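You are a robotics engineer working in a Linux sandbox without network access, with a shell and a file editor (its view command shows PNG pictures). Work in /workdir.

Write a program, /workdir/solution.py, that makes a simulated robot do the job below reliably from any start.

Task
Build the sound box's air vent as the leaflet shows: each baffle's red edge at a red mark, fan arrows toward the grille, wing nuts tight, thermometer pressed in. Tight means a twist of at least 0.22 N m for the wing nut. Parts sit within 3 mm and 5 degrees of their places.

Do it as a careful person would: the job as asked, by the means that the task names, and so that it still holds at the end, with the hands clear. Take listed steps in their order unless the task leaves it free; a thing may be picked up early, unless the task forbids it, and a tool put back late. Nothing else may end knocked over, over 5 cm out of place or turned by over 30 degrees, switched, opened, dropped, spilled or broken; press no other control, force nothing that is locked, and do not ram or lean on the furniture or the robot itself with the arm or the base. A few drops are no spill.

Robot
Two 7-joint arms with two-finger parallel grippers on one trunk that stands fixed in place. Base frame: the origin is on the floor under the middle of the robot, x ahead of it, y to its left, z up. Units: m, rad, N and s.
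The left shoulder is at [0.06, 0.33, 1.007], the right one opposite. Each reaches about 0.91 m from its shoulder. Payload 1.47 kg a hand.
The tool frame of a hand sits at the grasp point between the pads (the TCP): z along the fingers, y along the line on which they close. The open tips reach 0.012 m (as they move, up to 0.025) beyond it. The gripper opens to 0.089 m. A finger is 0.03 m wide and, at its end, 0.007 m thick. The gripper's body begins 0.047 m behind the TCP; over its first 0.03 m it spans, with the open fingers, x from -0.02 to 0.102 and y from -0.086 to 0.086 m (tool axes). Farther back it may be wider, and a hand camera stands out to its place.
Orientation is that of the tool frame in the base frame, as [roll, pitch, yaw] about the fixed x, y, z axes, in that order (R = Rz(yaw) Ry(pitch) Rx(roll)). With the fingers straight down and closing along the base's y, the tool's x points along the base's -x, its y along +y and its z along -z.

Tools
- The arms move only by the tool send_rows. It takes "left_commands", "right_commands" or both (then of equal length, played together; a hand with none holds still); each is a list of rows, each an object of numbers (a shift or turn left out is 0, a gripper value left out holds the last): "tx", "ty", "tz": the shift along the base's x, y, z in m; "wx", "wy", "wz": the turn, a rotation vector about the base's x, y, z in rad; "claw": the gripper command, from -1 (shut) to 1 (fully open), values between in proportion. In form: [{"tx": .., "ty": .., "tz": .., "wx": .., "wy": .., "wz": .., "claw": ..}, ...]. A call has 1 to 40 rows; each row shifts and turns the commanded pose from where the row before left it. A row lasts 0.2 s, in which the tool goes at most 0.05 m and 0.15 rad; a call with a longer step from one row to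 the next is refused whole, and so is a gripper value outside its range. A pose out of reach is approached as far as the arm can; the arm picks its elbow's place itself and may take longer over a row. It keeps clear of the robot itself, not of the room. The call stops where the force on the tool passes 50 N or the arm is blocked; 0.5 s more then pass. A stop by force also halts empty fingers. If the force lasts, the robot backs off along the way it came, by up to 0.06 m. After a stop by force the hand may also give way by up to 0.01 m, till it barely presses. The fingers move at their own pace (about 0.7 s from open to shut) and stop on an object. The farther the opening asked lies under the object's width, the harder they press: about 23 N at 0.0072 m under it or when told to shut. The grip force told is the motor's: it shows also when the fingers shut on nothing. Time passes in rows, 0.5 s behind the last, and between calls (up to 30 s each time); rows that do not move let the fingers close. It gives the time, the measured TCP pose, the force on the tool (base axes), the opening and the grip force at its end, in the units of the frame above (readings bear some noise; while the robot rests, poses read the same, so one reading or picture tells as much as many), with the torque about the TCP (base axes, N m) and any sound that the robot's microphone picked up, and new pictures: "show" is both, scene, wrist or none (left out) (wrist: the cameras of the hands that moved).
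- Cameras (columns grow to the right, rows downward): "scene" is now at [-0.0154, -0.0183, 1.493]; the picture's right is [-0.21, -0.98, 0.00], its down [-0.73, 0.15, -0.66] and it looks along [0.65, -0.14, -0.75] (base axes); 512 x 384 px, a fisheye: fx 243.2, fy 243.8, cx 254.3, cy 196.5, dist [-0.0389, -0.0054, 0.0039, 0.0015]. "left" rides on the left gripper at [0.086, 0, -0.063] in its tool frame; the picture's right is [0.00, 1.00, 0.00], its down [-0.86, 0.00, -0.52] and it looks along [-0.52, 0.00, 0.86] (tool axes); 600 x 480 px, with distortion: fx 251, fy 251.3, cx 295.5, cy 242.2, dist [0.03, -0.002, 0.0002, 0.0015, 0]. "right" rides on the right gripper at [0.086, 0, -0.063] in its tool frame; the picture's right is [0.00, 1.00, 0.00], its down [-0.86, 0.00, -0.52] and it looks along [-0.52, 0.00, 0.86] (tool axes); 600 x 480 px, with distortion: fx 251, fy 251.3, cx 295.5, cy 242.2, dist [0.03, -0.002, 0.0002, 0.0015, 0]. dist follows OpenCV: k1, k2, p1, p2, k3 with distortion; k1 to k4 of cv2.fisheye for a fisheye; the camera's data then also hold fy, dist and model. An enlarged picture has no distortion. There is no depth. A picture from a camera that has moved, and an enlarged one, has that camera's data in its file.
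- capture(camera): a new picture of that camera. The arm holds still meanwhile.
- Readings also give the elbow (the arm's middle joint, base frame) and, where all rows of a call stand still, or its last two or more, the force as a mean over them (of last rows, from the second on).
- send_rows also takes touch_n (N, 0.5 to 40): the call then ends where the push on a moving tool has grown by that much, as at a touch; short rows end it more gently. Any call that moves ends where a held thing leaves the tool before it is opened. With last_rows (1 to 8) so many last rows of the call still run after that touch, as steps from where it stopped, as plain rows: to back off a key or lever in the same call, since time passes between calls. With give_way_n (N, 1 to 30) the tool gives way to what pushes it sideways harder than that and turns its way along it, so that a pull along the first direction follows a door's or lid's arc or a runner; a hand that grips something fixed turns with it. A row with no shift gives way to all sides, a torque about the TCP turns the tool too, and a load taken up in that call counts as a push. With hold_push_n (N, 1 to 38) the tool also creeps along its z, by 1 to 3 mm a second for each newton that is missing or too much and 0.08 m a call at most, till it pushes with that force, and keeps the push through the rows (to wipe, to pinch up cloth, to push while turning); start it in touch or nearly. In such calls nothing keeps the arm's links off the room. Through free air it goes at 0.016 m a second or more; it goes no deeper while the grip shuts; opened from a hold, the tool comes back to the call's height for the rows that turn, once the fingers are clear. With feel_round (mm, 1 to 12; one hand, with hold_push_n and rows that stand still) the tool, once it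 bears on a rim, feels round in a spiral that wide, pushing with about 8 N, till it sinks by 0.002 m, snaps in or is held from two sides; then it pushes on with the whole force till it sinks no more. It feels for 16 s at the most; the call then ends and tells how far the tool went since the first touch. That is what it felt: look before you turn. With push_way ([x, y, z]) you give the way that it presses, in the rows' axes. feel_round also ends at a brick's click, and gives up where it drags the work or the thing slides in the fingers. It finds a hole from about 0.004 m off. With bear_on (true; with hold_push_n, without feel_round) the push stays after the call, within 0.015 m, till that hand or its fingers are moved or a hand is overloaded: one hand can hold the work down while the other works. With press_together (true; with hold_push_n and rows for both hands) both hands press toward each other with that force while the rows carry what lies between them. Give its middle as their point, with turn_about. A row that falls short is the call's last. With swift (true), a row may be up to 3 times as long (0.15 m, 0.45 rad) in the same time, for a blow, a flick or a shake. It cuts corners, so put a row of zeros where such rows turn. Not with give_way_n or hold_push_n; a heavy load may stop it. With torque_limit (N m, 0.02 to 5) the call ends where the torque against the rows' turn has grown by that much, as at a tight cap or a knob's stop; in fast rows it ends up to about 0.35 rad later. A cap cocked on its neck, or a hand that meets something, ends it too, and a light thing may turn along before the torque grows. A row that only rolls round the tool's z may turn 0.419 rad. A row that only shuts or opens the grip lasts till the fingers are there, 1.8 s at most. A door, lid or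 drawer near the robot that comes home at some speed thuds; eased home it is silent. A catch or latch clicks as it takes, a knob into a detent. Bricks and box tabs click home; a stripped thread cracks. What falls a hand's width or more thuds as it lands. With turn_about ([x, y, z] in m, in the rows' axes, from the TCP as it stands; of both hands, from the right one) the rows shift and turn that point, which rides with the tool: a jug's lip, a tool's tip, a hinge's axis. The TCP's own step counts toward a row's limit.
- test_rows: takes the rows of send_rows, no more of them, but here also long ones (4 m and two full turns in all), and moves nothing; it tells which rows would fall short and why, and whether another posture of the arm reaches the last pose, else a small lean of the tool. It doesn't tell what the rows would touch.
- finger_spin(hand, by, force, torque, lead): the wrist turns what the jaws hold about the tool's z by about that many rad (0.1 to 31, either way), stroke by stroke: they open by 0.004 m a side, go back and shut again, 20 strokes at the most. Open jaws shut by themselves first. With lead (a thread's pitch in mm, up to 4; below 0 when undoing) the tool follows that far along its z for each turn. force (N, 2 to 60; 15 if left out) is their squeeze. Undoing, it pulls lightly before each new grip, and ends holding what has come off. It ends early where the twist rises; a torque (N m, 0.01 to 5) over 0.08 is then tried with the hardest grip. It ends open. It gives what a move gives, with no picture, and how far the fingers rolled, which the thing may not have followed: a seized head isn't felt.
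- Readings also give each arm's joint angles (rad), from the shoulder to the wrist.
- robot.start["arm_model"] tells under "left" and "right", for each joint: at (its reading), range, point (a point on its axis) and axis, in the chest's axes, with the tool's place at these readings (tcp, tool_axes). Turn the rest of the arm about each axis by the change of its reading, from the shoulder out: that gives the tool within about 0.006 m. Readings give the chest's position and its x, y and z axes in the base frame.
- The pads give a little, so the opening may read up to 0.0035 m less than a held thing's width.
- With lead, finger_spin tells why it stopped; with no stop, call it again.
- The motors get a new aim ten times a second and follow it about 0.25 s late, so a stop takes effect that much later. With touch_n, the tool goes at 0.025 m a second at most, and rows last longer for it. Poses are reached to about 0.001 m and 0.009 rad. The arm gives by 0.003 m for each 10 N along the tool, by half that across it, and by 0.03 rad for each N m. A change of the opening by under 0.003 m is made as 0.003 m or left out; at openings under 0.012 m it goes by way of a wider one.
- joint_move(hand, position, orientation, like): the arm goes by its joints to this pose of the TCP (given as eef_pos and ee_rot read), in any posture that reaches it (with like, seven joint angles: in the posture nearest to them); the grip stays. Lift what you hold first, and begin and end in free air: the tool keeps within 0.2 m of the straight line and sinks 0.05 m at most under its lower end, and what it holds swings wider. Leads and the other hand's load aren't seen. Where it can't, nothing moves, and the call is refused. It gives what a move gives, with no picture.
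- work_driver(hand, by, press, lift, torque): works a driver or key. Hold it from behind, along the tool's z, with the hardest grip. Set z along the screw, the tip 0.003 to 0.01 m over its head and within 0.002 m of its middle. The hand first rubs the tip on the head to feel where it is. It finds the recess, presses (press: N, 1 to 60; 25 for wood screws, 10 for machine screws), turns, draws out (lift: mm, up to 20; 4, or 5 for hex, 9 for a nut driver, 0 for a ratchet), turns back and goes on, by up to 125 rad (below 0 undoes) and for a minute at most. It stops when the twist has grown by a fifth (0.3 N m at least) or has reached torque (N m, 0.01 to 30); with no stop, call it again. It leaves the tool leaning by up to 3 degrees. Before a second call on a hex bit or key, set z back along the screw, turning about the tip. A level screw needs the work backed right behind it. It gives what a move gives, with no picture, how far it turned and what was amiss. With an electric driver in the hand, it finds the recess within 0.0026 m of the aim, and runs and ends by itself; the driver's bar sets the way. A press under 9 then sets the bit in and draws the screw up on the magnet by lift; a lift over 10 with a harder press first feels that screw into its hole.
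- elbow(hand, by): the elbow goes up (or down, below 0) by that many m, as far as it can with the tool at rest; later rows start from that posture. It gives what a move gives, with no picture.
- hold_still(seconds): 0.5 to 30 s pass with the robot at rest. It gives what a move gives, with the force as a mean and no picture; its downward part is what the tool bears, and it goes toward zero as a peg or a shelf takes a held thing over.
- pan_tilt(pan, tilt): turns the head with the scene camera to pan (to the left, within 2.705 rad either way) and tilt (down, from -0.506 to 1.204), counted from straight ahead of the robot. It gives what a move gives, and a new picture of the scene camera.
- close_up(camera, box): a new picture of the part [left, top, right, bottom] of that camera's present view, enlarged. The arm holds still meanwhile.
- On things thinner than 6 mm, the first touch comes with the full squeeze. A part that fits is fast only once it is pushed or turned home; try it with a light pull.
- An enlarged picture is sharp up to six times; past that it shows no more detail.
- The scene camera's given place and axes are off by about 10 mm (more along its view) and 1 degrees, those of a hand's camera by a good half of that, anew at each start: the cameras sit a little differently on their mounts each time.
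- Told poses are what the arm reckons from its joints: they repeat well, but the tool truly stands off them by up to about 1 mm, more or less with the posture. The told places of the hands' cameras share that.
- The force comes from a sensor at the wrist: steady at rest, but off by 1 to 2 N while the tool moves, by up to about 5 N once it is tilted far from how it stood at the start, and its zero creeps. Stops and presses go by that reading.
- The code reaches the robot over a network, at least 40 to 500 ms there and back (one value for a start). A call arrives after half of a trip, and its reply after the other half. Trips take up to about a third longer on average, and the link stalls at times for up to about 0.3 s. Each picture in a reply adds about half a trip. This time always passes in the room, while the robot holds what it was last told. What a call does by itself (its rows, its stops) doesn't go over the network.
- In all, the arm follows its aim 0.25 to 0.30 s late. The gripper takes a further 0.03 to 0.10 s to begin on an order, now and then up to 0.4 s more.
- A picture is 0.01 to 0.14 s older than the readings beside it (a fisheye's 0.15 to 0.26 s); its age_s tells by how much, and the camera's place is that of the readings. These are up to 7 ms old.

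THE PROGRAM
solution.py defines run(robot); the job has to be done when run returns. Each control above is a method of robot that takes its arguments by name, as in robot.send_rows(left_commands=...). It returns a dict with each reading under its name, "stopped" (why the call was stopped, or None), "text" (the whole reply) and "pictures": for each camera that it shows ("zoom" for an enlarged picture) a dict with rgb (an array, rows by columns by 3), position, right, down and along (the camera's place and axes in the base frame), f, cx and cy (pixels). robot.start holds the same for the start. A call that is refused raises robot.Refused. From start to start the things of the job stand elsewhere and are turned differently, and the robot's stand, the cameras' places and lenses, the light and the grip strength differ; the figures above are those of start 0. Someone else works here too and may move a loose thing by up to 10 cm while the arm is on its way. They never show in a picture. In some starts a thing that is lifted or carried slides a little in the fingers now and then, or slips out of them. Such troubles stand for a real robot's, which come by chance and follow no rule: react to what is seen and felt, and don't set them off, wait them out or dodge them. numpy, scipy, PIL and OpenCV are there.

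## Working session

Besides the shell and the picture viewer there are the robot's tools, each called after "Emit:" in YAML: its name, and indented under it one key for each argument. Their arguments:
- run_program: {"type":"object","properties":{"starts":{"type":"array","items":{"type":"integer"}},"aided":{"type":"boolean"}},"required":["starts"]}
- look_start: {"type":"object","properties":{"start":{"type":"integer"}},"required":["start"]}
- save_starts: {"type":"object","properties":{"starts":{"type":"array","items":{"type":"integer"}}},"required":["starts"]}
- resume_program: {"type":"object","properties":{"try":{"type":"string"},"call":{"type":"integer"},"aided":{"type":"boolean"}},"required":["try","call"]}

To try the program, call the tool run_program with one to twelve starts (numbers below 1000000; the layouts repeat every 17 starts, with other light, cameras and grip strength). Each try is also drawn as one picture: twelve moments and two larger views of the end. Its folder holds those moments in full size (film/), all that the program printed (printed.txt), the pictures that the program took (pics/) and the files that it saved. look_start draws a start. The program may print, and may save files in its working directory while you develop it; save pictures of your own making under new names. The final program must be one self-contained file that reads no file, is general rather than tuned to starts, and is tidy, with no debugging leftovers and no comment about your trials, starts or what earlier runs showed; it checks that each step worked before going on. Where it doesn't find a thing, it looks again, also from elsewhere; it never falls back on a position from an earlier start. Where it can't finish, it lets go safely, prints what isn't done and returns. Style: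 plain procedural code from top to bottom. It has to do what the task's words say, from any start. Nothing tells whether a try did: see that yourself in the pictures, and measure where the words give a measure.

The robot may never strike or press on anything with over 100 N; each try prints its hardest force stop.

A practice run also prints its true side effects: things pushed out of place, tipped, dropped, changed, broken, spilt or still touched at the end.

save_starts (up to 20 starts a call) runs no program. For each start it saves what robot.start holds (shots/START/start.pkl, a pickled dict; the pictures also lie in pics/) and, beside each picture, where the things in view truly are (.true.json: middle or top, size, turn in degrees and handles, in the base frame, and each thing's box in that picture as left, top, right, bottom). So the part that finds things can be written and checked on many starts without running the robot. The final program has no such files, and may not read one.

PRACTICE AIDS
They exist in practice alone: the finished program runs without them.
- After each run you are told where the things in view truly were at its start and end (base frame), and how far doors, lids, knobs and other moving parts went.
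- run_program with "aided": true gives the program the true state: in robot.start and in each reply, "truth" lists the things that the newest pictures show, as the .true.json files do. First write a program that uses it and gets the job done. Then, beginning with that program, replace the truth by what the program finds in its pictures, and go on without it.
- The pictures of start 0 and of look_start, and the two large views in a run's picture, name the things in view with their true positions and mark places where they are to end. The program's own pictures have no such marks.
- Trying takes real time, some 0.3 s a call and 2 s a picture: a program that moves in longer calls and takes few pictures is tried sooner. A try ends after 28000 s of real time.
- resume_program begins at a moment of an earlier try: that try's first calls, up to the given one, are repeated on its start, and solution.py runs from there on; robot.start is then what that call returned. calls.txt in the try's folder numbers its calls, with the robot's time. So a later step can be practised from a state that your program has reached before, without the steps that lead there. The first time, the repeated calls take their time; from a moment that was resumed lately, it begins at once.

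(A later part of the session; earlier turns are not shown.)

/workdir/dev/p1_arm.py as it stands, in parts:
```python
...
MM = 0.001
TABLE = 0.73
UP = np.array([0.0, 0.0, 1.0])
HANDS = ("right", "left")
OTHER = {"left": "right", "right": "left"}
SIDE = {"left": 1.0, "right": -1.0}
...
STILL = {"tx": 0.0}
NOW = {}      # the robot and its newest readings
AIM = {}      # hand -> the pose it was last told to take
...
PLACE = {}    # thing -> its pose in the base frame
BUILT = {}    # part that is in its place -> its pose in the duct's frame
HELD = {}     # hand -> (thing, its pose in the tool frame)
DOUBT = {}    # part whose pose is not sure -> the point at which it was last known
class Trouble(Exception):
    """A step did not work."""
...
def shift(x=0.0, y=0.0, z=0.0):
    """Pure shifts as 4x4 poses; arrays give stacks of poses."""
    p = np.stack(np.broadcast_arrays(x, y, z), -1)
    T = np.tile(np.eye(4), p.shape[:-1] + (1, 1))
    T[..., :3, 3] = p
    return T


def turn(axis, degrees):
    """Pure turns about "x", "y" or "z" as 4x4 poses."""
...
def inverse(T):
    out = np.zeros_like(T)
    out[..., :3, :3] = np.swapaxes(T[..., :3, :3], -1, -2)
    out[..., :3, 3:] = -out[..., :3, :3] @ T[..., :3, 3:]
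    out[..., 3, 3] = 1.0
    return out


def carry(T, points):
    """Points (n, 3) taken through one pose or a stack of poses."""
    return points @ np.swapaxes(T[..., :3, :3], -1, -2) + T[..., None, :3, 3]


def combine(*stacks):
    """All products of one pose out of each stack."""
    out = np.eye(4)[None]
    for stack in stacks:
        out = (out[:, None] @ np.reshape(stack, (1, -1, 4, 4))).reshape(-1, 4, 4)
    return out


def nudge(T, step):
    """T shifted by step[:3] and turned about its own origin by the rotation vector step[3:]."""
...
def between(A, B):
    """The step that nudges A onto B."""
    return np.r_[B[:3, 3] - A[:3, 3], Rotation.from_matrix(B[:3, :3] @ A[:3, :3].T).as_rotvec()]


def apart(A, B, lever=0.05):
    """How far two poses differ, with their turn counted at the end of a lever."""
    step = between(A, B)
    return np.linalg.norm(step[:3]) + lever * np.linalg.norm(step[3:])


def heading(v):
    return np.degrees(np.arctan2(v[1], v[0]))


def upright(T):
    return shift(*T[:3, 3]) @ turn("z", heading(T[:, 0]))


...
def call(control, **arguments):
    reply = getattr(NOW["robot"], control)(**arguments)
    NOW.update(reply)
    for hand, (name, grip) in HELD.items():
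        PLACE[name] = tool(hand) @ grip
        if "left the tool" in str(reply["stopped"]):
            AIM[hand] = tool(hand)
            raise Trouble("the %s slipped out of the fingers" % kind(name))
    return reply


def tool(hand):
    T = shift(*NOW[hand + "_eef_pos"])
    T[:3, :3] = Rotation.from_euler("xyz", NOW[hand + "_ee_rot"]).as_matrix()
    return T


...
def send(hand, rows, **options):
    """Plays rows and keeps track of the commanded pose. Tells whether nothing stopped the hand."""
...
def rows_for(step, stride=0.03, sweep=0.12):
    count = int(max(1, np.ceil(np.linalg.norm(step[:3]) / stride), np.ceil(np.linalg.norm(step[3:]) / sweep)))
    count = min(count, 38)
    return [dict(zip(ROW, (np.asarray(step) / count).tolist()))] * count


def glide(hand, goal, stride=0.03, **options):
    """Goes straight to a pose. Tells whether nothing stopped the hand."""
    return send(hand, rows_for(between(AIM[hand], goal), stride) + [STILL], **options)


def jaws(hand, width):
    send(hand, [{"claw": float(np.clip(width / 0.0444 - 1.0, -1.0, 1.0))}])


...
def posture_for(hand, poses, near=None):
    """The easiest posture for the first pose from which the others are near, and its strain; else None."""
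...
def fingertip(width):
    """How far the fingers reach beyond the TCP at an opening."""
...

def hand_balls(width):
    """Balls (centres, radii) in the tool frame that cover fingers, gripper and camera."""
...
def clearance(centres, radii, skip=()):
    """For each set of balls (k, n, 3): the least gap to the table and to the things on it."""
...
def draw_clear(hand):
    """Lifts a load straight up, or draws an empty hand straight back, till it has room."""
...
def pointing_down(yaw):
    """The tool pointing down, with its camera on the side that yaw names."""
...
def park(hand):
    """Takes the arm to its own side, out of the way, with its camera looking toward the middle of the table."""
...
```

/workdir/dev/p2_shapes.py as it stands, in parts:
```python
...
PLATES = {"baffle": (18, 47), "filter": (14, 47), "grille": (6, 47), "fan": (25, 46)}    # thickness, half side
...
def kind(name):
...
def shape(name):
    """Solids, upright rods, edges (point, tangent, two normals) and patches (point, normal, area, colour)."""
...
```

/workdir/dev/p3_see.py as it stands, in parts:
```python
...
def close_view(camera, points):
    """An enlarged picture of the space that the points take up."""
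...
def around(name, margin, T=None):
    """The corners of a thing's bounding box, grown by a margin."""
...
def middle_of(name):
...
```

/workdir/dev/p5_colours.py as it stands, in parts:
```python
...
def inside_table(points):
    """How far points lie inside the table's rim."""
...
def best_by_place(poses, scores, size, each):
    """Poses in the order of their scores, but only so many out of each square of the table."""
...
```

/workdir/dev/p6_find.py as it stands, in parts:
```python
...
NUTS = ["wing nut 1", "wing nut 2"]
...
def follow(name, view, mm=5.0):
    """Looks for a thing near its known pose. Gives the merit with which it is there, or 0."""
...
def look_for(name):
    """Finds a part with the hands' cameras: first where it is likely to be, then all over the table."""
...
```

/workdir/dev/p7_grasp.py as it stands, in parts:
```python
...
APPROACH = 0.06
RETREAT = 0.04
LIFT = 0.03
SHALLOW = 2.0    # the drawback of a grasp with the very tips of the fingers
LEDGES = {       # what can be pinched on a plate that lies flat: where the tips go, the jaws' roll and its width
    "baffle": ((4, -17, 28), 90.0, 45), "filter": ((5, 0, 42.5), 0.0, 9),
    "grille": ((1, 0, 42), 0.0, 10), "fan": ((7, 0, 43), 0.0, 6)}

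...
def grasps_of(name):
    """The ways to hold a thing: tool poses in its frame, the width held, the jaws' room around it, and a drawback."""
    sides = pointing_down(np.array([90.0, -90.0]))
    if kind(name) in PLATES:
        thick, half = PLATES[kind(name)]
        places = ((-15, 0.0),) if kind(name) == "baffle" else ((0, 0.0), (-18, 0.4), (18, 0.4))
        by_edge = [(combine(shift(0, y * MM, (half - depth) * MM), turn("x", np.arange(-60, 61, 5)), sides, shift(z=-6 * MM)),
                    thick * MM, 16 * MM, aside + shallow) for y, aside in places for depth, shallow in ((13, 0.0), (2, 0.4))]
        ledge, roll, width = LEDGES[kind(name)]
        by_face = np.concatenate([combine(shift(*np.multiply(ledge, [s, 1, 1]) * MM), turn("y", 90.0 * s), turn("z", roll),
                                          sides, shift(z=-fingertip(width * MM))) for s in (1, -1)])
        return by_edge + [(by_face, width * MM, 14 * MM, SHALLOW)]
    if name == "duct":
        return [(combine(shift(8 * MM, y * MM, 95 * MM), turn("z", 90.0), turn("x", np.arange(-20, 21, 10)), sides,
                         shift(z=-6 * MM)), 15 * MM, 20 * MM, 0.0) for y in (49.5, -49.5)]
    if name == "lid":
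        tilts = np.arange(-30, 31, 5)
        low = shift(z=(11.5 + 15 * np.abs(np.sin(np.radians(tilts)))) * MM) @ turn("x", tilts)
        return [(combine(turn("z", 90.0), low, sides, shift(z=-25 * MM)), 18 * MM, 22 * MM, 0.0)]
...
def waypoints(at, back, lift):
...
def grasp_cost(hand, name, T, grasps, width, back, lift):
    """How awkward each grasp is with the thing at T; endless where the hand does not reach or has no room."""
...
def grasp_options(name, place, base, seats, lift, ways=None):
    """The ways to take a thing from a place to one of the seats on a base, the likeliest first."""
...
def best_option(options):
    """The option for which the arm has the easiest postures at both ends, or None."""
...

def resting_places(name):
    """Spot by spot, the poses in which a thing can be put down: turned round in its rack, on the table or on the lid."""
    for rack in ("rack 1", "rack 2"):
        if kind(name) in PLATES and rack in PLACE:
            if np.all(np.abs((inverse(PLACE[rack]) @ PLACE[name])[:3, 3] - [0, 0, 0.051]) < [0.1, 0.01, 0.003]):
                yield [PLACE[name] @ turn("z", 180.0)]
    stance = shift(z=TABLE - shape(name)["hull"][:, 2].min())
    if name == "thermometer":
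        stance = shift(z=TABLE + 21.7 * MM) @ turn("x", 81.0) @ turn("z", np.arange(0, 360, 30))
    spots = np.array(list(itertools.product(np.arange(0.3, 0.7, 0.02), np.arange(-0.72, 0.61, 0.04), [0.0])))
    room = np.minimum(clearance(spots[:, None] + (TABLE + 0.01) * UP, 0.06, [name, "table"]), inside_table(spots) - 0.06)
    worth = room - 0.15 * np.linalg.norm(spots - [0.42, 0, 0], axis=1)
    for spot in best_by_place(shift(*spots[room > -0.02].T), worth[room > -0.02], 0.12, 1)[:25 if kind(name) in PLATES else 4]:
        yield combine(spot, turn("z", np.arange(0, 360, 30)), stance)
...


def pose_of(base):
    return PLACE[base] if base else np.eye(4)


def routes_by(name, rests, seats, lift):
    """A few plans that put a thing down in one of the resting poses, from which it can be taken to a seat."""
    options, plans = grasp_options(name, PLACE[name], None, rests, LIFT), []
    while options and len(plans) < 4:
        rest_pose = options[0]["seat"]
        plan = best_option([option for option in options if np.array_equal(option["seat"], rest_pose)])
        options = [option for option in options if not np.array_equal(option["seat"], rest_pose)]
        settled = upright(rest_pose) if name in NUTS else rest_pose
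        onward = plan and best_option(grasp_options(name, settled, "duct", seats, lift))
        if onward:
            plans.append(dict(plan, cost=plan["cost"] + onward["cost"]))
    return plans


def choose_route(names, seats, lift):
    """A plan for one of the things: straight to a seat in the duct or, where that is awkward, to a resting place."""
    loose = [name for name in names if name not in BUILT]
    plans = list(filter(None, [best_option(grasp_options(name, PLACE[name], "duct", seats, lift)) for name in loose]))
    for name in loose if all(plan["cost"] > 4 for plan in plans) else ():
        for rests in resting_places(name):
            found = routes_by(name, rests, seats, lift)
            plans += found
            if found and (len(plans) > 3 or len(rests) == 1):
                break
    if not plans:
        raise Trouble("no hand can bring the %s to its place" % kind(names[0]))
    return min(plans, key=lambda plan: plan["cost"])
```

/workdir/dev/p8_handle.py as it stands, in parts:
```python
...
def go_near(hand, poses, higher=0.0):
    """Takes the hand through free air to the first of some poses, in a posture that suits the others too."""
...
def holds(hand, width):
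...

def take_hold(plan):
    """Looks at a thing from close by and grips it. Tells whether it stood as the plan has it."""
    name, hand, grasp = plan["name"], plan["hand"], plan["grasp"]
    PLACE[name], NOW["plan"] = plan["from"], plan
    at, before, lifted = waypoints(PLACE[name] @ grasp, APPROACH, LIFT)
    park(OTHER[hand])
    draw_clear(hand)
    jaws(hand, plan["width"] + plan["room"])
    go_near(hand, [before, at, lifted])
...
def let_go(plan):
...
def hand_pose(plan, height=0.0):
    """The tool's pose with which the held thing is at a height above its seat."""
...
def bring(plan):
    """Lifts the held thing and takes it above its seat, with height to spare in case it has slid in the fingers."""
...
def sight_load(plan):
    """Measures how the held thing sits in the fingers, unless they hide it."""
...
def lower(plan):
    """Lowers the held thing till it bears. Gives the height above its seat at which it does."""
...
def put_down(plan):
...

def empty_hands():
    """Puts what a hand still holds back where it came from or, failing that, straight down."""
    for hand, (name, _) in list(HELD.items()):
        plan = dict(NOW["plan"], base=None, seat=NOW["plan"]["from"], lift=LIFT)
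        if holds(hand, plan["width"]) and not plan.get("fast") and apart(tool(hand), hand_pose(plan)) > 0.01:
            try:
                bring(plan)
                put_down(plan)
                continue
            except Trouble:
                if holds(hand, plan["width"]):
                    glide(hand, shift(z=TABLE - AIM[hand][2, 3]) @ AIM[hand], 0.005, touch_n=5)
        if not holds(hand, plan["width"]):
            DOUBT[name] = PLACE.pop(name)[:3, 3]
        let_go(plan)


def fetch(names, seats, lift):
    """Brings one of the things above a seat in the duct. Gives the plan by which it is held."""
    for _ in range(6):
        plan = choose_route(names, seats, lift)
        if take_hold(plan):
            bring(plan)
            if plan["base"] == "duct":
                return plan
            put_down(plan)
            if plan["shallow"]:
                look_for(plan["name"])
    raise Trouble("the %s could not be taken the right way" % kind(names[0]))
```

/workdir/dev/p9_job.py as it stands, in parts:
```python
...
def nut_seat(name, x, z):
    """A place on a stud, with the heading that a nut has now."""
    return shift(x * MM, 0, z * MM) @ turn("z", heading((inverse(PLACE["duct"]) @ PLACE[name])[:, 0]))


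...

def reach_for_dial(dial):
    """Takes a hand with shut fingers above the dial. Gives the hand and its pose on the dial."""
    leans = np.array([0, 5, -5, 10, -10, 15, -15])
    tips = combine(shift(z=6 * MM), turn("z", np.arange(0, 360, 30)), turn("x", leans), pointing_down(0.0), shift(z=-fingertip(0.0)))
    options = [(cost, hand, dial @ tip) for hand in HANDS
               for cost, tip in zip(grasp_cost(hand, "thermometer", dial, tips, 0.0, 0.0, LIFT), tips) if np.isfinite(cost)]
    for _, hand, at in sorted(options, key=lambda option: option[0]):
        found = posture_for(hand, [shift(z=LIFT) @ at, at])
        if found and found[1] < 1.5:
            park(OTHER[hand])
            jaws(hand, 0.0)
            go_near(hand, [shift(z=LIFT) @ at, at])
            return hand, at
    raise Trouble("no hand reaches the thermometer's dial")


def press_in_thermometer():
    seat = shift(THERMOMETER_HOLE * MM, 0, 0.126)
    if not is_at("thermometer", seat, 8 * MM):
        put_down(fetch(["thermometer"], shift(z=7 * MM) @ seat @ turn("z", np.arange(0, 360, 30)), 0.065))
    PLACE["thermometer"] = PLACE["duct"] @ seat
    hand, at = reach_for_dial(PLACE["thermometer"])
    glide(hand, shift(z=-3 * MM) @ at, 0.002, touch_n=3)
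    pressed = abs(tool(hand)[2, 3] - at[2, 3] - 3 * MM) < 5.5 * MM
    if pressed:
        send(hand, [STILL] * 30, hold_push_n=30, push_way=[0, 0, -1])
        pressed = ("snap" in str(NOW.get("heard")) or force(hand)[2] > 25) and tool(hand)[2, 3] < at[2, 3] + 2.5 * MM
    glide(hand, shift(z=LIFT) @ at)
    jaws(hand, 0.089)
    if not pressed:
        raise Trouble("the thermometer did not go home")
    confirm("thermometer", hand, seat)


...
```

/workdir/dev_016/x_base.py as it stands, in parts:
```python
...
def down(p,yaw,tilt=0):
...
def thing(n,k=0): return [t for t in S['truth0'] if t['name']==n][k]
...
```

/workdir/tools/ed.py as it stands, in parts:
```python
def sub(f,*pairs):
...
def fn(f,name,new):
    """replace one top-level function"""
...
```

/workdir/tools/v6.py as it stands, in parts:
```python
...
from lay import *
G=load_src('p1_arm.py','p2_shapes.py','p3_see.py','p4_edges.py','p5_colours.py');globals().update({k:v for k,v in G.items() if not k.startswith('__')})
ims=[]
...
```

```bash
cd /workdir; grep -v "  \. joint\|  \. hold\|('s'\|pan_t" runs/021_start2/log.txt | grep -v "  \. send_ . *(" | cut -c1-210 | sed 's/stopped in row//; s/the force on the tool changed.*/force/' | head -90
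```

```text
[207 374] ['duct', 'leaflet', 'lid', 'nut holder', 'rack 1', 'rack 2', 'baffle 1', 'baffle 2', 'baffle 3', 'baffle 4', 'thermometer', 'wing nut 1', 'wing nut 2', 'filter', 'fan', 'grille'] [] [] []
[219 383] SEARCH filter [219] ['0.09', '0.09', '0.07'] (663.8 -563.2 779.7 | 0.0 0.1 179.4) ERR(-27.2 34.8 42.7 yaw -89 tilt 0/90) 5.7s
[219 383] SEARCH grille [219] ['0.15', '0.15', '0.14'] (372.2 -564.7 779.4 | -0.0 0.1 90.3) ERR(-52.8 41.3 46.4 yaw -82 tilt 0/90) 5.9s
[219 383] SEARCH fan [219] ['0.17', '0.16', '0.15'] (547.6 -638.6 779.1 | -0.0 0.1 19.7) ERR(-12.4 -25.6 37.1 yaw 15 tilt 0/90) 5.8s
[219 383] SEARCH thermometer [219] ['0.66', '0.18', '0.18'] (806.9 -280.1 751.7 | 72.7 -0.0 171.4) ERR(2.2 0.7 -0.1 yaw -3 tilt 73/73) 5.1s
[219 383] SEARCH filter [219] ['0.09', '0.09', '0.07'] (663.8 -563.2 779.7 | 0.0 0.1 179.4) ERR(-27.2 34.8 42.7 yaw -89 tilt 0/90) 5.9s
[219 383] FOLLOW grille False
[219 383] SEARCH grille [219] ['0.15', '0.15', '0.14'] (372.2 -564.7 779.4 | -0.0 0.1 90.3) ERR(-52.8 41.3 46.4 yaw -82 tilt 0/90) 5.6s
[219 383] FOLLOW fan False
[219 383] SEARCH fan [219] ['0.22', '0.18', '0.17'] (568.8 -662.8 778.8 | -0.0 0.1 40.7) ERR(8.8 -49.8 36.8 yaw 36 tilt 0/90) 5.3s
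[231 430] SEARCH filter [225, 228, 231] ['0.08', '0.05', '0.03'] (687.3 -624.6 780.1 | -0.0 0.3 83.7) ERR(-3.7 -26.6 43.1 yaw -4 tilt 0/90) 12.9s
[231 430] SEARCH filter [225, 228, 231] ['0.76', '0.76', '0.76'] (691.0 -597.7 737.1 | -177.4 89.7 -3.6) ERR(0.0 0.3 0.1 yaw 88 tilt 90/90) 19.2s
[243 474] SEARCH grille [237, 240, 243] ['0.06', '0.06', '0.05'] (383.3 -606.9 779.3 | 0.0 -0.6 -180.0) ERR(-41.7 -0.9 46.3 yaw 8 tilt 1/90) 14.8s
[243 474] SEARCH grille [237, 240, 243] ['0.99', '0.99', '0.99'] (425.5 -605.7 732.8 | 0.2 89.7 90.3) ERR(0.5 0.3 -0.2 yaw -82 tilt 90/90) 19.4s
[255 520] SEARCH fan [249, 252, 255] ['0.13', '0.12', '0.10'] (559.7 -613.3 779.5 | 0.0 0.0 110.8) ERR(-0.3 -0.3 37.5 yaw -74 tilt 0/90) 7.8s
[255 520] SEARCH fan [249, 252, 255] ['0.88', '0.88', '0.87'] (560.4 -613.1 742.6 | -179.5 89.0 179.5) ERR(0.4 -0.1 0.6 yaw -5 tilt 91/90) 19.7s
[255 520] STEP 0 put_in_plate (['filter'], -136, [0.0, 180.0]) real 411 cpu 198 MB 258
[255 520] PLAN filter right to None cost 8.4 grasp (-29.6 0.0 42.5 | -90.0 0.0 -90.0) 8.1s
[261 557] fit follow filter [('r', 261)] share 0.77 d (-0.1 -0.4 -0.3 | -0.0 0.1 0.1) ERR(-0.1 -0.1 -0.2 yaw 83 tilt 90/90)
[262 564]   . send_ r {'touch_n': 6} (648.6 -593.5 811.1 | 179.6 0.0 83.8) F [0.2, -0.1, 0.0] M [0.02, 0.03, 0.0] w 23.0 g 0.1  
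[263 567]   . send_ r {'touch_n': 4} (649.3 -594.0 767.3 | 179.6 0.0 83.8) F [-0.2, -0.2, 0.5] M [0.03, 0.02, 0.01] w 23.0 g 0.0 STOP  14 (right hand): force
[265 571]   . send_ r {'touch_n': 12} (649.4 -593.8 796.7 | 179.7 0.0 83.8) F [0.1, 0.0, -0.6] M [0.0, 0.03, 0.01] w 7.7 g 27.7  
[272 581] fit sight_load filter [('r', 272)] share 0.76 d (1.0 -0.0 -0.3 | 0.3 1.0 -0.1) ERR(1.1 0.2 0.1 yaw 0 tilt 1/0)
[273 584]   . send_ r {'touch_n': 5} (512.6 14.7 847.4 | -89.2 0.3 -119.8) F [0.5, 0.3, -0.3] M [0.01, 0.02, -0.05] w 7.7 g 27.6  
[274 587]   . send_ r {'touch_n': 5} (512.1 15.4 819.5 | -88.9 0.1 -119.9) F [0.6, -0.2, 0.3] M [-0.07, -0.04, 0.01] w 8.0 g 27.7 STOP  12 (right hand): force
[274 587] LOWER filter 0.3
[290 609] SEARCH filter [282, 285, 290] ['0.76', '0.75', '0.75'] (539.6 -0.5 776.8 | 0.1 -0.0 -29.9) ERR(-0.4 0.5 -0.2 yaw 0 tilt 0/0) 8.4s
[290 609] PLAN filter right to duct cost 0.7 grasp (-0.0 0.0 51.0 | 180.0 0.0 90.0) 1.4s
[298 629] fit follow filter [('r', 298)] share 0.99 d (-0.2 -0.6 0.1 | 0.2 -0.0 0.0) ERR(-0.6 -0.1 -0.1 yaw 0 tilt 0/0)
[299 631]   . send_ r {'touch_n': 6} (539.2 -1.8 872.9 | 179.8 -0.1 60.3) F [0.2, -0.4, -0.2] M [0.05, 0.02, 0.01] w 29.4 g 0.0  
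[300 634]   . send_ r {'touch_n': 4} (539.3 -1.4 828.7 | -179.9 -0.4 60.3) F [0.1, -0.2, 0.1] M [0.02, 0.01, 0.01] w 29.4 g 0.0  
[302 638]   . send_ r {'touch_n': 12} (539.1 -1.5 858.5 | -179.9 -0.5 60.3) F [0.1, -0.2, -0.4] M [0.02, 0.02, 0.01] w 13.4 g 27.8  
[306 645] fit follow duct [('r', 306)] share 0.85 d (-0.6 -0.2 -0.0 | 0.0 0.1 0.1) ERR(-1.1 0.2 -0.0 yaw 0 tilt 0/0)
[308 645] fit anchor duct [('l', 308)] share 0.95 d (1.6 -0.1 -1.7 | -0.0 0.0 -0.1) ERR(0.6 0.1 -1.7 yaw -0 tilt 0/0)
[310 652]   . send_ r {'touch_n': 5} (611.7 -168.1 940.6 | -180.0 -0.6 166.2) F [0.2, -0.1, -0.5] M [0.02, 0.03, 0.01] w 13.4 g 27.6  
[311 660]   . send_ r {'touch_n': 5} (611.2 -167.8 837.8 | 179.9 -0.4 166.2) F [0.3, -0.1, 2.0] M [0.01, -0.06, 0.01] w 13.4 g 27.6  
[311 660] LOWER filter 0.5
[314 663] fit follow filter [('r', 314)] share 0.98 d (0.5 -0.1 0.1 | -0.0 -0.0 0.3) ERR(0.6 0.2 0.1 yaw 0 tilt 0/0)
[314 663] STEP 1 put_in_plate (['fan'], 108, [0.0]) real 519 cpu 229 MB 258
[314 663] PLAN fan right to None cost 8.2 grasp (31.4 0.0 43.0 | -90.0 0.0 90.0) 7.3s
[321 682] fit follow fan [('r', 321)] share 0.92 d (-0.1 0.2 -0.3 | -0.7 -0.3 0.2) ERR(0.3 0.1 0.3 yaw 38 tilt 91/90)
[322 684]   . send_ r {'touch_n': 6} (604.2 -612.4 817.7 | 179.2 -0.6 -90.8) F [0.1, 0.1, 0.3] M [-0.02, 0.01, 0.01] w 19.8 g 0.0  
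[323 688]   . send_ r {'touch_n': 4} (605.1 -613.1 773.8 | 179.1 -0.6 -90.7) F [-0.1, -0.1, 1.0] M [0.01, 0.04, 0.02] w 19.8 g 0.1 STOP  14 (right hand): force
[325 691]   . send_ r {'touch_n': 12} (605.2 -612.8 804.1 | 179.2 -0.6 -90.7) F [0.1, -0.2, -1.0] M [0.03, -0.03, 0.0] w 6.1 g 26.4  
[332 703] fit sight_load fan [('r', 332)] share 0.47 d (0.9 -0.1 -0.1 | 0.7 -0.2 0.3) ERR(0.9 0.1 0.0 yaw -0 tilt 1/89)
[332 703] fit sight_load fan [('r', 332)] share 0.32 d (7.2 -0.9 -0.3 | -0.2 0.4 -0.5) ERR(8.2 -0.9 -6.3 yaw -1 tilt 1/89)
[333 710]   . send_ r {'touch_n': 5} (511.3 16.6 846.7 | -89.8 -0.5 -120.1) F [0.4, -0.3, -0.8] M [0.02, 0.03, 0.02] w 6.1 g 27.6  
[334 713]   . send_ r {'touch_n': 5} (512.7 17.0 819.2 | -89.6 -0.7 -120.2) F [0.3, -0.1, 0.2] M [-0.04, 0.02, 0.01] w 6.1 g 27.5 STOP  12 (right hand): force
[334 713] LOWER fan 0.2
[351 737] SEARCH fan [345, 348, 351] ['0.72', '0.71', '0.71'] (540.6 0.9 777.6 | -0.1 0.0 -29.6) ERR(0.6 0.9 1.6 yaw 0 tilt 0/90) 7.0s
[351 737] PLAN fan left to duct cost 0.4 grasp (0.0 1.0 38.9 | 180.0 -10.0 -90.0) 1.1s
[357 752] fit follow fan [('l', 357)] share 0.77 d (-0.4 -1.5 -0.4 | 0.2 -0.0 0.1) ERR(0.2 -0.6 1.2 yaw 0 tilt 0/90)
[358 756]   . send_ l {'touch_n': 6} (535.5 -8.8 860.8 | -180.0 -9.9 60.4) F [0.0, 0.3, -1.2] M [-0.01, 0.0, -0.03] w 40.3 g 0.1  
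[359 759]   . send_ l {'touch_n': 4} (539.0 -1.0 816.0 | -180.0 -9.9 60.4) F [-0.2, 0.9, -0.9] M [-0.08, -0.05, -0.04] w 40.3 g 0.1  
[361 763]   . send_ l {'touch_n': 12} (539.2 -1.3 846.5 | -180.0 -9.9 60.4) F [0.2, 0.1, -2.0] M [0.04, 0.02, -0.03] w 24.3 g 28.3  
[365 769] fit follow duct [('l', 365)] share 0.83 d (2.1 -0.1 0.0 | -0.0 -0.4 0.0) ERR(0.7 0.1 -0.0 yaw 0 tilt 0/0)
[367 769] fit anchor duct [('r', 367)] share 0.92 d (-2.2 2.0 -0.9 | -0.1 0.1 -0.1) ERR(-1.4 2.2 -0.9 yaw -0 tilt 0/0)
[369 792]   . send_ l {'touch_n': 5} (670.3 70.0 928.0 | -180.0 -9.9 -14.3) F [0.1, 0.6, -2.2] M [-0.07, -0.01, -0.05] w 24.3 g 27.9  
[370 800]   . send_ l {'touch_n': 5} (670.9 70.0 825.4 | -179.9 -10.0 -14.3) F [0.9, 0.2, 1.3] M [-0.03, -0.01, -0.05] w 24.3 g 28.4  
[370 800] LOWER fan 0.6
[373 803] fit follow fan [('l', 373)] share 0.88 d (0.2 -0.7 -0.1 | 0.0 -0.1 -0.2) ERR(-0.1 0.3 -0.0 yaw -0 tilt 0/90)
[373 803] STEP 2 put_in_plate (['grille'], 149, [0.0, 180.0]) real 670 cpu 274 MB 258
[373 803] PLAN grille right to None cost 8.7 grasp (-25.7 0.0 42.0 | 90.0 0.0 90.0) 6.9s
[383 825] fit follow grille [('r', 383)] share 1.00 d (0.0 -0.2 0.1 | -0.3 0.1 -0.1) ERR(0.6 0.1 -0.0 yaw 1 tilt 90/90)
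[384 828]   . send_ r {'touch_n': 6} (425.8 -563.9 803.8 | 180.0 -0.1 180.0) F [0.3, -0.1, 0.1] M [0.01, 0.04, 0.01] w 24.3 g 0.0  
[385 831]   . send_ r {'touch_n': 4} (425.7 -564.2 759.2 | 180.0 -0.1 180.0) F [0.1, 0.0, 0.9] M [0.02, 0.03, 0.02] w 24.3 g 0.0 STOP  14 (right hand): force
[387 834]   . send_ r {'touch_n': 12} (425.8 -564.6 789.2 | 179.9 -0.1 180.0) F [0.3, -0.2, -0.6] M [0.06, 0.04, 0.0] w 9.0 g 27.5  
[394 845] fit sight_load grille [('r', 394)] share 0.84 d (-0.2 -0.8 -0.4 | -0.4 -0.4 0.1) ERR(-0.9 0.0 0.6 yaw -0 tilt 1/180)
[395 848]   . send_ r {'touch_n': 5} (518.0 13.4 847.4 | 90.7 -0.3 59.8) F [0.7, 0.0, -0.6] M [0.01, 0.01, -0.04] w 9.0 g 28.0  
[396 851]   . send_ r {'touch_n': 5} (518.5 14.0 819.7 | 90.4 -0.1 59.8) F [0.5, -0.2, 0.5] M [-0.04, 0.01, -0.03] w 9.0 g 28.1 STOP  12 (right hand): force
[396 851] LOWER grille 0.0
[413 876] SEARCH grille [407, 410, 413] ['0.10', '0.10', '0.10'] (586.2 -9.9 779.6 | 0.0 -0.2 165.8) ERR(40.2 -8.9 46.6 yaw 33 tilt 0/90) 13.7s
[413 876] SEARCH grille [407, 410, 413] ['0.98', '0.98', '0.98'] (546.9 -0.0 732.9 | -39.4 89.3 36.7) ERR(0.9 1.0 -0.1 yaw 84 tilt 89/90) 20.0s
[413 876] TROUBLE no hand can bring the grille to its place
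[425 914] SEARCH thermometer [425] ['0.63', '0.63', '0.35'] (806.9 -280.1 751.7 | 72.7 -0.0 171.2) ERR(2.1 0.8 -0.1 yaw -3 tilt 73/73) 6.0s
[425 914] SEARCH thermometer [425] ['0.63', '0.63', '0.35'] (806.9 -280.1 751.7 | 72.7 -0.0 171.2) ERR(2.1 0.8 -0.1 yaw -3 tilt 73/73) 5.1s
[437 964] SEARCH grille [431, 434, 437] ['0.09', '0.09', '0.09'] (581.3 -8.1 781.5 | -0.0 -0.4 -14.3) ERR(35.3 -7.1 48.5 yaw 33 tilt 0/90) 11.0s
[437 964] SEARCH grille [431, 434, 437] ['0.98', '0.97', '0.97'] (546.4 -0.4 732.2 | 81.8 -89.7 -5.8) ERR(0.4 0.6 -0.8 yaw 41 tilt 90/90) 20.3s
[437 964] STEP 2 put_in_plate (['grille'], 149, [0.0, 180.0]) real 911 cpu 422 MB 268
[437 964] TROUBLE no hand can bring the grille to its place
[451 1006] STEP 2 put_in_plate (['grille'], 149, [0.0, 180.0]) real 998 cpu 483 MB 271
[451 1006] TROUBLE no hand can bring the grille to its place
```

View /workdir/runs/021_start2/film.png

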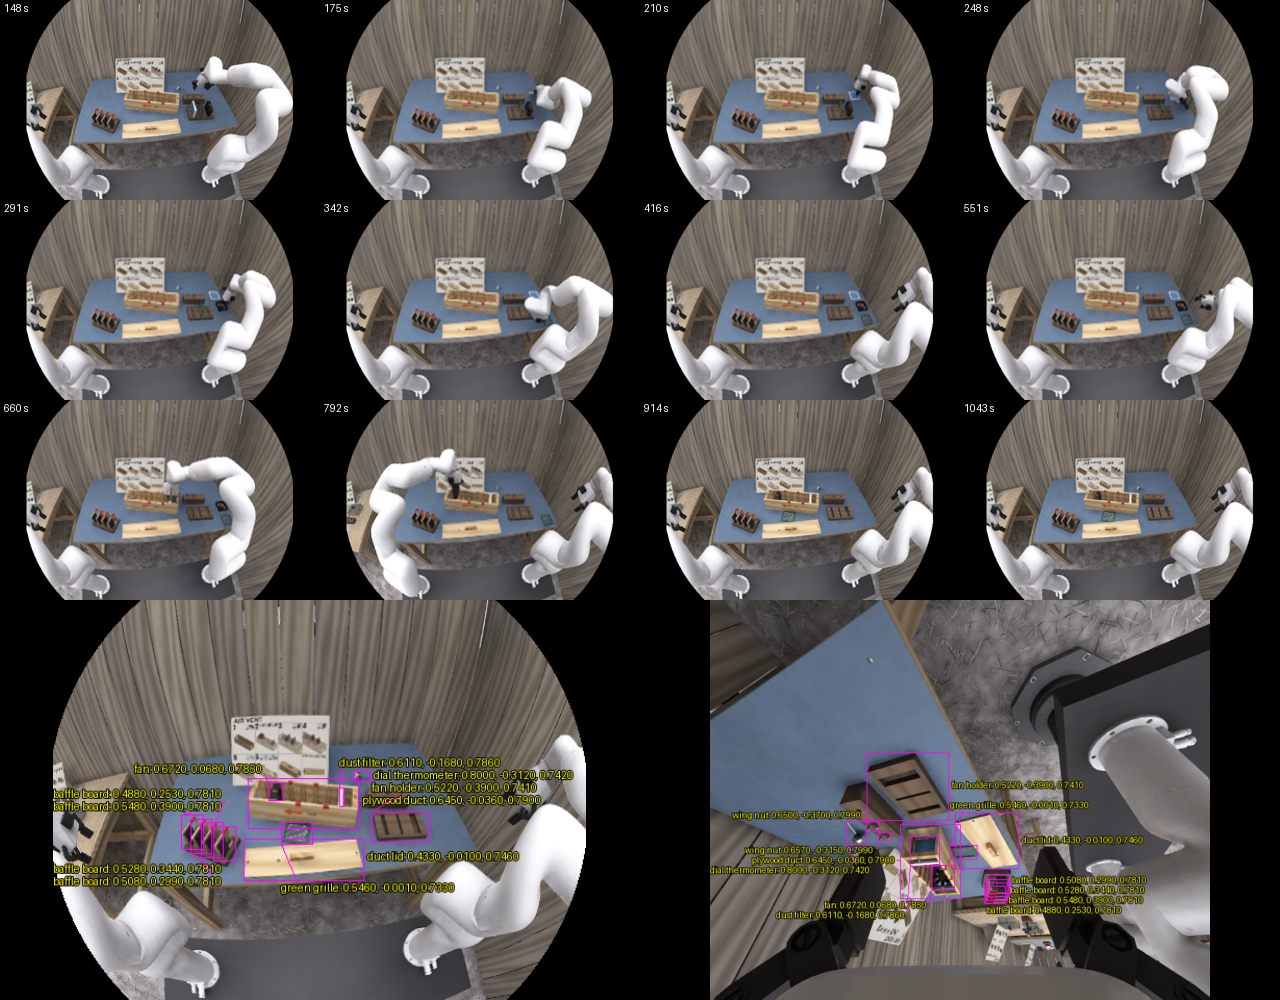

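```bash
cd /workdir; cat > /tmp/e.py <<'EOF'
import sys;sys.path.insert(0,'tools')
from ed import *
sub('p1_arm.py','''        if "left the tool" in str(reply["stopped"]):
            AIM[hand] = tool(hand)
            raise Trouble("the %s slipped out of the fingers" % kind(name))
''','','''        AIM[hand] = tool(hand)
    return not stopped''','''        AIM[hand] = tool(hand)
    if hand in HELD and "left the tool" in str(stopped):
        raise Trouble("the %s slipped out of the fingers" % kind(HELD[hand][0]))
    return not stopped''')
sub('p7_grasp.py','''LEDGES = {       # what can be pinched on a plate that lies flat: where the tips go, the jaws' roll and its width
    "baffle": ((4, -17, 28), 90.0, 45), "filter": ((5, 0, 42.5), 0.0, 9),
    "grille": ((1, 0, 42), 0.0, 10), "fan": ((7, 0, 43), 0.0, 6)}''','''LEDGES = {       # what can be pinched on a plate's face: its sides, height, distance from the middle, leeway and width
    "baffle": ([90.0], 4, 17, 25, 45), "filter": ([0.0], 5, 42.5, 18, 9),
    "grille": ([0.0, 90.0, -90.0], 1, 42, 18, 10), "fan": ([0.0], 7, 43, 0, 6)}''',
'''        ledge, roll, width = LEDGES[kind(name)]
        by_face = np.concatenate([combine(shift(*np.multiply(ledge, [s, 1, 1]) * MM), turn("y", 90.0 * s), turn("z", roll),
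                                          sides, shift(z=-fingertip(width * MM))) for s in (1, -1)])''',
'''        rims, height, distance, leeway, width = LEDGES[kind(name)]
        ledges = shift(height * MM, np.unique([-leeway, 0, leeway]) * MM, distance * MM)
        by_face = combine(turn("x", rims), turn("z", [0.0, 180.0]), ledges, turn("y", 90.0), sides, shift(z=-fingertip(width * MM)))''')
fn('p7_grasp.py','resting_places','''def resting_places(name):
    """Spot by spot, the poses in which a thing can be gripped anew: in its rack, in the air, on the table or on the lid."""
    for rack in ("rack 1", "rack 2"):
        if kind(name) in PLATES and rack in PLACE:
            if np.all(np.abs((inverse(PLACE[rack]) @ PLACE[name])[:3, 3] - [0, 0, 0.051]) < [0.1, 0.01, 0.003]):
                yield [PLACE[name] @ turn("z", 180.0)]
    if kind(name) in PLATES:
        yield combine(shift(*MEETING), turn("z", [90.0, -90.0]), turn("y", [45.0, -45.0]), turn("x", np.arange(0, 360, 90)))
        yield combine(shift(*MEETING), turn("z", [0.0, 180.0]), turn("x", np.arange(0, 360, 45)))
    if kind(name) in ("baffle", "grille"):
        return
    stance = shift(z=TABLE - shape(name)["hull"][:, 2].min())
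    if name == "thermometer":
        stance = shift(z=TABLE + 21.7 * MM) @ turn("x", 81.0) @ turn("z", np.arange(0, 360, 30))
    spots = np.array(list(itertools.product(np.arange(0.3, 0.7, 0.02), np.arange(-0.72, 0.61, 0.04), [0.0])))
    room = np.minimum(clearance(spots[:, None] + (TABLE + 0.01) * UP, 0.06, [name, "table"]), inside_table(spots) - 0.06)
    worth = room - 0.15 * np.linalg.norm(spots - [0.42, 0, 0], axis=1)
    for spot in best_by_place(shift(*spots[room > -0.02].T), worth[room > -0.02], 0.12, 1)[:25 if kind(name) in PLATES else 4]:
        yield combine(spot, turn("z", np.arange(0, 360, 30)), stance)
    for x, y in itertools.product((-0.14, 0.14), (0.025, -0.025)) if name in NUTS else ():
        yield combine(PLACE["duct"], shift(x, y, 0.117), turn("z", np.arange(0, 360, 30)), turn("x", [25.0, -25.0]))
''')
sub('p7_grasp.py','''LIFT = 0.03
''','''LIFT = 0.03
MEETING = np.array([0.42, 0.0, 0.95])    # where one hand passes a thing to the other
''')
fn('p7_grasp.py','routes_by','''def can_meet(plan, onward):
    """Whether two hands, each coming from its own side, have room to hold a thing together."""
    balls = []
    for one, T in ((plan, plan["seat"] @ plan["grasp"]), (onward, onward["from"] @ onward["grasp"])):
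        if T[1, 2] * SIDE[one["hand"]] > -0.2 or plan["hand"] == onward["hand"]:
            return False
        points, radii = hand_balls(one["width"] + one["room"])
        balls += [carry(T, points), radii]
    return (np.linalg.norm(balls[0][:, None] - balls[2], axis=2) - balls[1][:, None] - balls[3]).min() > 8 * MM


def routes_by(name, rests, seats, lift):
    """A few plans that take a thing to one of the resting poses, from which it can be taken to a seat."""
    options, plans = grasp_options(name, PLACE[name], None, rests, LIFT), []
    in_air = np.allclose(rests[0][:3, 3], MEETING)
    if in_air:
        options = [option for option in options if (option["seat"] @ option["grasp"])[1, 2] * SIDE[option["hand"]] < -0.5]
    while options and len(plans) < 4:
        rest_pose = options[0]["seat"]
        plan = best_option([option for option in options if np.array_equal(option["seat"], rest_pose)])
        options = [option for option in options if not np.array_equal(option["seat"], rest_pose)]
        further = grasp_options(name, upright(rest_pose) if name in NUTS else rest_pose, "duct", seats, lift) if plan else []
        onward = best_option([option for option in further if not in_air or can_meet(plan, option)])
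        if onward:
            plans.append(dict(plan, cost=plan["cost"] + onward["cost"], taker=onward if in_air else None))
    return plans
''')
fn('p7_grasp.py','choose_route','''def choose_route(names, seats, lift):
    """A plan for one of the things: straight to a seat in the duct or, where that is awkward, to a resting place."""
    plans = list(filter(None, [best_option(grasp_options(name, PLACE[name], "duct", seats, lift)) for name in names]))
    for name in names if all(plan["cost"] > 4 for plan in plans) else ():
        for rests in resting_places(name):
            found = routes_by(name, rests, seats, lift)
            plans += found
            if found and (len(plans) > 3 or kind(name) in PLATES):
                break
    return min(plans, key=lambda plan: plan["cost"], default=None)
''')
fn('p8_handle.py','take_hold','''def close_on(plan):
    """Goes the last stretch to a grasp and shuts the fingers."""
    name, hand, at = plan["name"], plan["hand"], plan["from"] @ plan["grasp"]
    if glide(hand, at @ shift(z=-0.045), touch_n=6):
        glide(hand, at @ shift(z=5 * MM * plan["shallow"]), 0.004, touch_n=4)
    if (inverse(tool(hand)) @ at)[2, 3] > 3.5 * MM:
        glide(hand, at @ shift(z=-APPROACH))
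        raise Trouble("the fingers met something on their way to the %s" % kind(name))
    send(hand, [{"claw": -1.0}, STILL])
    if not holds(hand, plan["width"]):
        jaws(hand, plan["width"] + plan["room"])
        glide(hand, at @ shift(z=-APPROACH))
        raise Trouble("the fingers did not close on the %s" % kind(name))
    off = (inverse(tool(hand)) @ at)[:3, 3]
    HELD[hand], NOW["plan"] = (name, shift(off[0], 0, off[2]) @ inverse(plan["grasp"])), plan


def take_hold(plan):
    """Looks at a thing from close by and grips it. Tells whether it stood as the plan has it."""
    name, hand, grasp = plan["name"], plan["hand"], plan["grasp"]
    PLACE[name], NOW["plan"] = plan["from"], plan
    at, before, lifted = waypoints(PLACE[name] @ grasp, APPROACH, LIFT)
    park(OTHER[hand])
    draw_clear(hand)
    jaws(hand, plan["width"] + plan["room"])
    go_near(hand, [before, at, lifted])
    if not follow(name, close_view(hand, around(name, 0.015))):
        raise Trouble("the %s is not where it was" % kind(name))
    if apart(at, PLACE[name] @ grasp) > 0.012:
        return False
    if not plan["base"]:
        plan["seat"] = nudge(plan["seat"], between(plan["from"], PLACE[name]) * [1, 1, 0, 0, 0, 1])
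    plan["from"] = PLACE[name]
    close_on(plan)
    return True
''')
fn('p8_handle.py','empty_hands','''def hand_over(plan):
    """Has the other hand take the held thing. Gives the plan by which that hand holds it."""
    taker = plan["taker"]
    glide(plan["hand"], hand_pose(plan))
    sight_load(plan)
    taker["from"] = PLACE[plan["name"]] @ inverse(plan["seat"]) @ taker["from"]
    at, before, lifted = waypoints(taker["from"] @ taker["grasp"], APPROACH, LIFT)
    jaws(taker["hand"], taker["width"] + taker["room"])
    go_near(taker["hand"], [before, at, lifted])
    close_on(taker)
    let_go(plan)
    park(plan["hand"])
    return taker


def empty_hands():
    """Puts what a hand still holds back where it came from or, failing that, straight down."""
    for hand, (name, _) in list(HELD.items()):
        plan = dict(NOW["plan"], base=None, seat=NOW["plan"]["from"], lift=LIFT)
        if holds(hand, plan["width"]) and not plan.get("fast"):
            try:
                if apart(tool(hand), hand_pose(plan)) > 0.01:
                    bring(plan)
                    sight_load(plan)
                    lower(plan)
            except Trouble as trouble:
                print("Trouble:", trouble)
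            if holds(hand, plan["width"]):
                glide(hand, shift(z=TABLE - AIM[hand][2, 3]) @ AIM[hand], 0.005, touch_n=4)
        if not holds(hand, plan["width"]):
            DOUBT[name] = PLACE.pop(name)[:3, 3]
        let_go(plan)


def reach_for(name, point, leans, step=np.zeros(3)):
    """Takes shut fingers above a point of a thing, with room for a step. Gives the hand and its pose there, or None."""
    tips = combine(shift(*point), turn("z", np.arange(0, 360, 30)), turn("x", leans), pointing_down(np.arange(0, 360, 90)),
                   shift(z=-fingertip(0.0)))
    options = []
    for hand in HANDS:
        costs = np.mean([grasp_cost(hand, name, shift(*part) @ PLACE[name], inverse(PLACE[name]) @ tips, 0.0, 0.0, LIFT)
                         for part in np.linspace(0 * step, step, 6)], 0)
        options += [(cost, hand, tip) for cost, tip in zip(costs, tips) if np.isfinite(cost)]
    for _, hand, at in sorted(options, key=lambda option: option[0]):
        poses = [shift(z=LIFT) @ at, at, shift(*step) @ at]
        found = posture_for(hand, poses)
        if found and found[1] < 1.5 + 5 * np.linalg.norm(step):
            park(OTHER[hand])
            jaws(hand, 0.0)
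            go_near(hand, poses)
            return hand, at
    return None, None


def drag_out(name):
    """Draws a fallen thing, with the fingertips on top of it, to where there is more room to take it."""
    middle, hull = middle_of(name), carry(PLACE[name], shape(name)["hull"])
    steps = carry(turn("z", np.arange(0, 360, 10)), np.outer([0.03, 0.06, 0.09, 0.13, 0.17], [1, 0, 0])).reshape(-1, 3)
    gaps = np.array([clearance(hull + share * steps[:, None], 0.0, [name, "table"]) for share in np.linspace(0, 1, 9)])
    room = np.minimum(clearance((middle + steps)[:, None] + 0.04 * UP, 0.07, [name, "table"]), gaps[-1] + 0.01)
    worth = room - 0.15 * np.linalg.norm(steps, axis=1) - np.maximum(middle[0] + steps[:, 0] - 0.68, 0)
    fine = (gaps.min(0) > min(gaps[0, 0], 0) - 2 * MM) & (inside_table(middle + steps) > shape(name)["radius"] + 0.01)
    for step in steps[fine][np.argsort(-worth[fine])][:20]:
        hand, at = reach_for(name, middle + 8 * MM * UP, [0, 15, 30, 45], step)
        if hand:
            DOUBT[name] = middle + step
            if not glide(hand, shift(z=-0.014) @ at, 0.003, touch_n=3):
                send(hand, [STILL] * 3 + rows_for(np.r_[step, 0, 0, 0], 0.005), hold_push_n=4, push_way=[0, 0, -1])
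            glide(hand, shift(z=LIFT) @ AIM[hand])
            PLACE[name] = shift(*step) @ PLACE[name]
            return look_for(name)
    raise Trouble("no hand can bring the %s to its place" % kind(name))
''')
fn('p8_handle.py','fetch','''def fetch(names, seats, lift):
    """Brings one of the things above a seat in the duct, a fallen one first. Gives the plan by which it is held."""
    loose = [name for name in names if name not in BUILT]
    for _ in range(6):
        fallen = [name for name in loose if len(loose) > 1 and abs(PLACE[name][2, 2]) < 0.98]
        plan = choose_route(fallen, seats, lift) or choose_route([name for name in loose if name not in fallen], seats, lift)
        if not plan:
            drag_out((fallen or loose)[0])
        elif take_hold(plan):
            bring(plan)
            if plan.get("taker"):
                plan = hand_over(plan)
                bring(plan)
            if plan["base"]:
                return plan
            put_down(plan)
            if plan["shallow"]:
                look_for(plan["name"])
    raise Trouble("the %s could not be taken the right way" % kind(names[0]))
''')
fn('p9_job.py','reach_for_dial','')
sub('p9_job.py','''    hand, at = reach_for_dial(PLACE["thermometer"])
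''','''    hand, at = reach_for("thermometer", PLACE["thermometer"][:3, 3] + 6 * MM * UP, [0, 5, 10, 15])
    if not hand:
        raise Trouble("no hand reaches the thermometer's dial")
''','''    return shift(x * MM, 0, z * MM) @ turn("z", heading((inverse(PLACE["duct"]) @ PLACE[name])[:, 0]))''',
'''    return shift(x * MM, 0, z * MM) @ turn("z", heading(PLACE[name][:, 0]) - heading(PLACE["duct"][:, 0]))''')
EOF
python3 /tmp/e.py; cat tools/ed.py; grep -n -B3 -A3 "^def press_in" dev/p9_job.py
```

```text
def sub(f,*pairs):
    s=open('/workdir/dev/'+f).read()
    for a,b in zip(pairs[::2],pairs[1::2]):
        assert s.count(a)==1,(f,a,s.count(a)); s=s.replace(a,b)
    open('/workdir/dev/'+f,'w').write(s)
def fn(f,name,new):
    """replace one top-level function"""
    s=open('/workdir/dev/'+f).read();a=s.index('def '+name+'(');b=s.find('\n\n\n',a);b=len(s) if b<0 else b+3
    open('/workdir/dev/'+f,'w').write(s[:a]+(new.strip('\n')+'\n\n\n' if new else '')+s[b:])
158-    confirm(name, plan["hand"], nut_seat(name, x, 114))
159-
160-
161:def press_in_thermometer():
162-    seat = shift(THERMOMETER_HOLE * MM, 0, 0.126)
163-    if not is_at("thermometer", seat, 8 * MM):
164-        put_down(fetch(["thermometer"], shift(z=7 * MM) @ seat @ turn("z", np.arange(0, 360, 30)), 0.065))
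```

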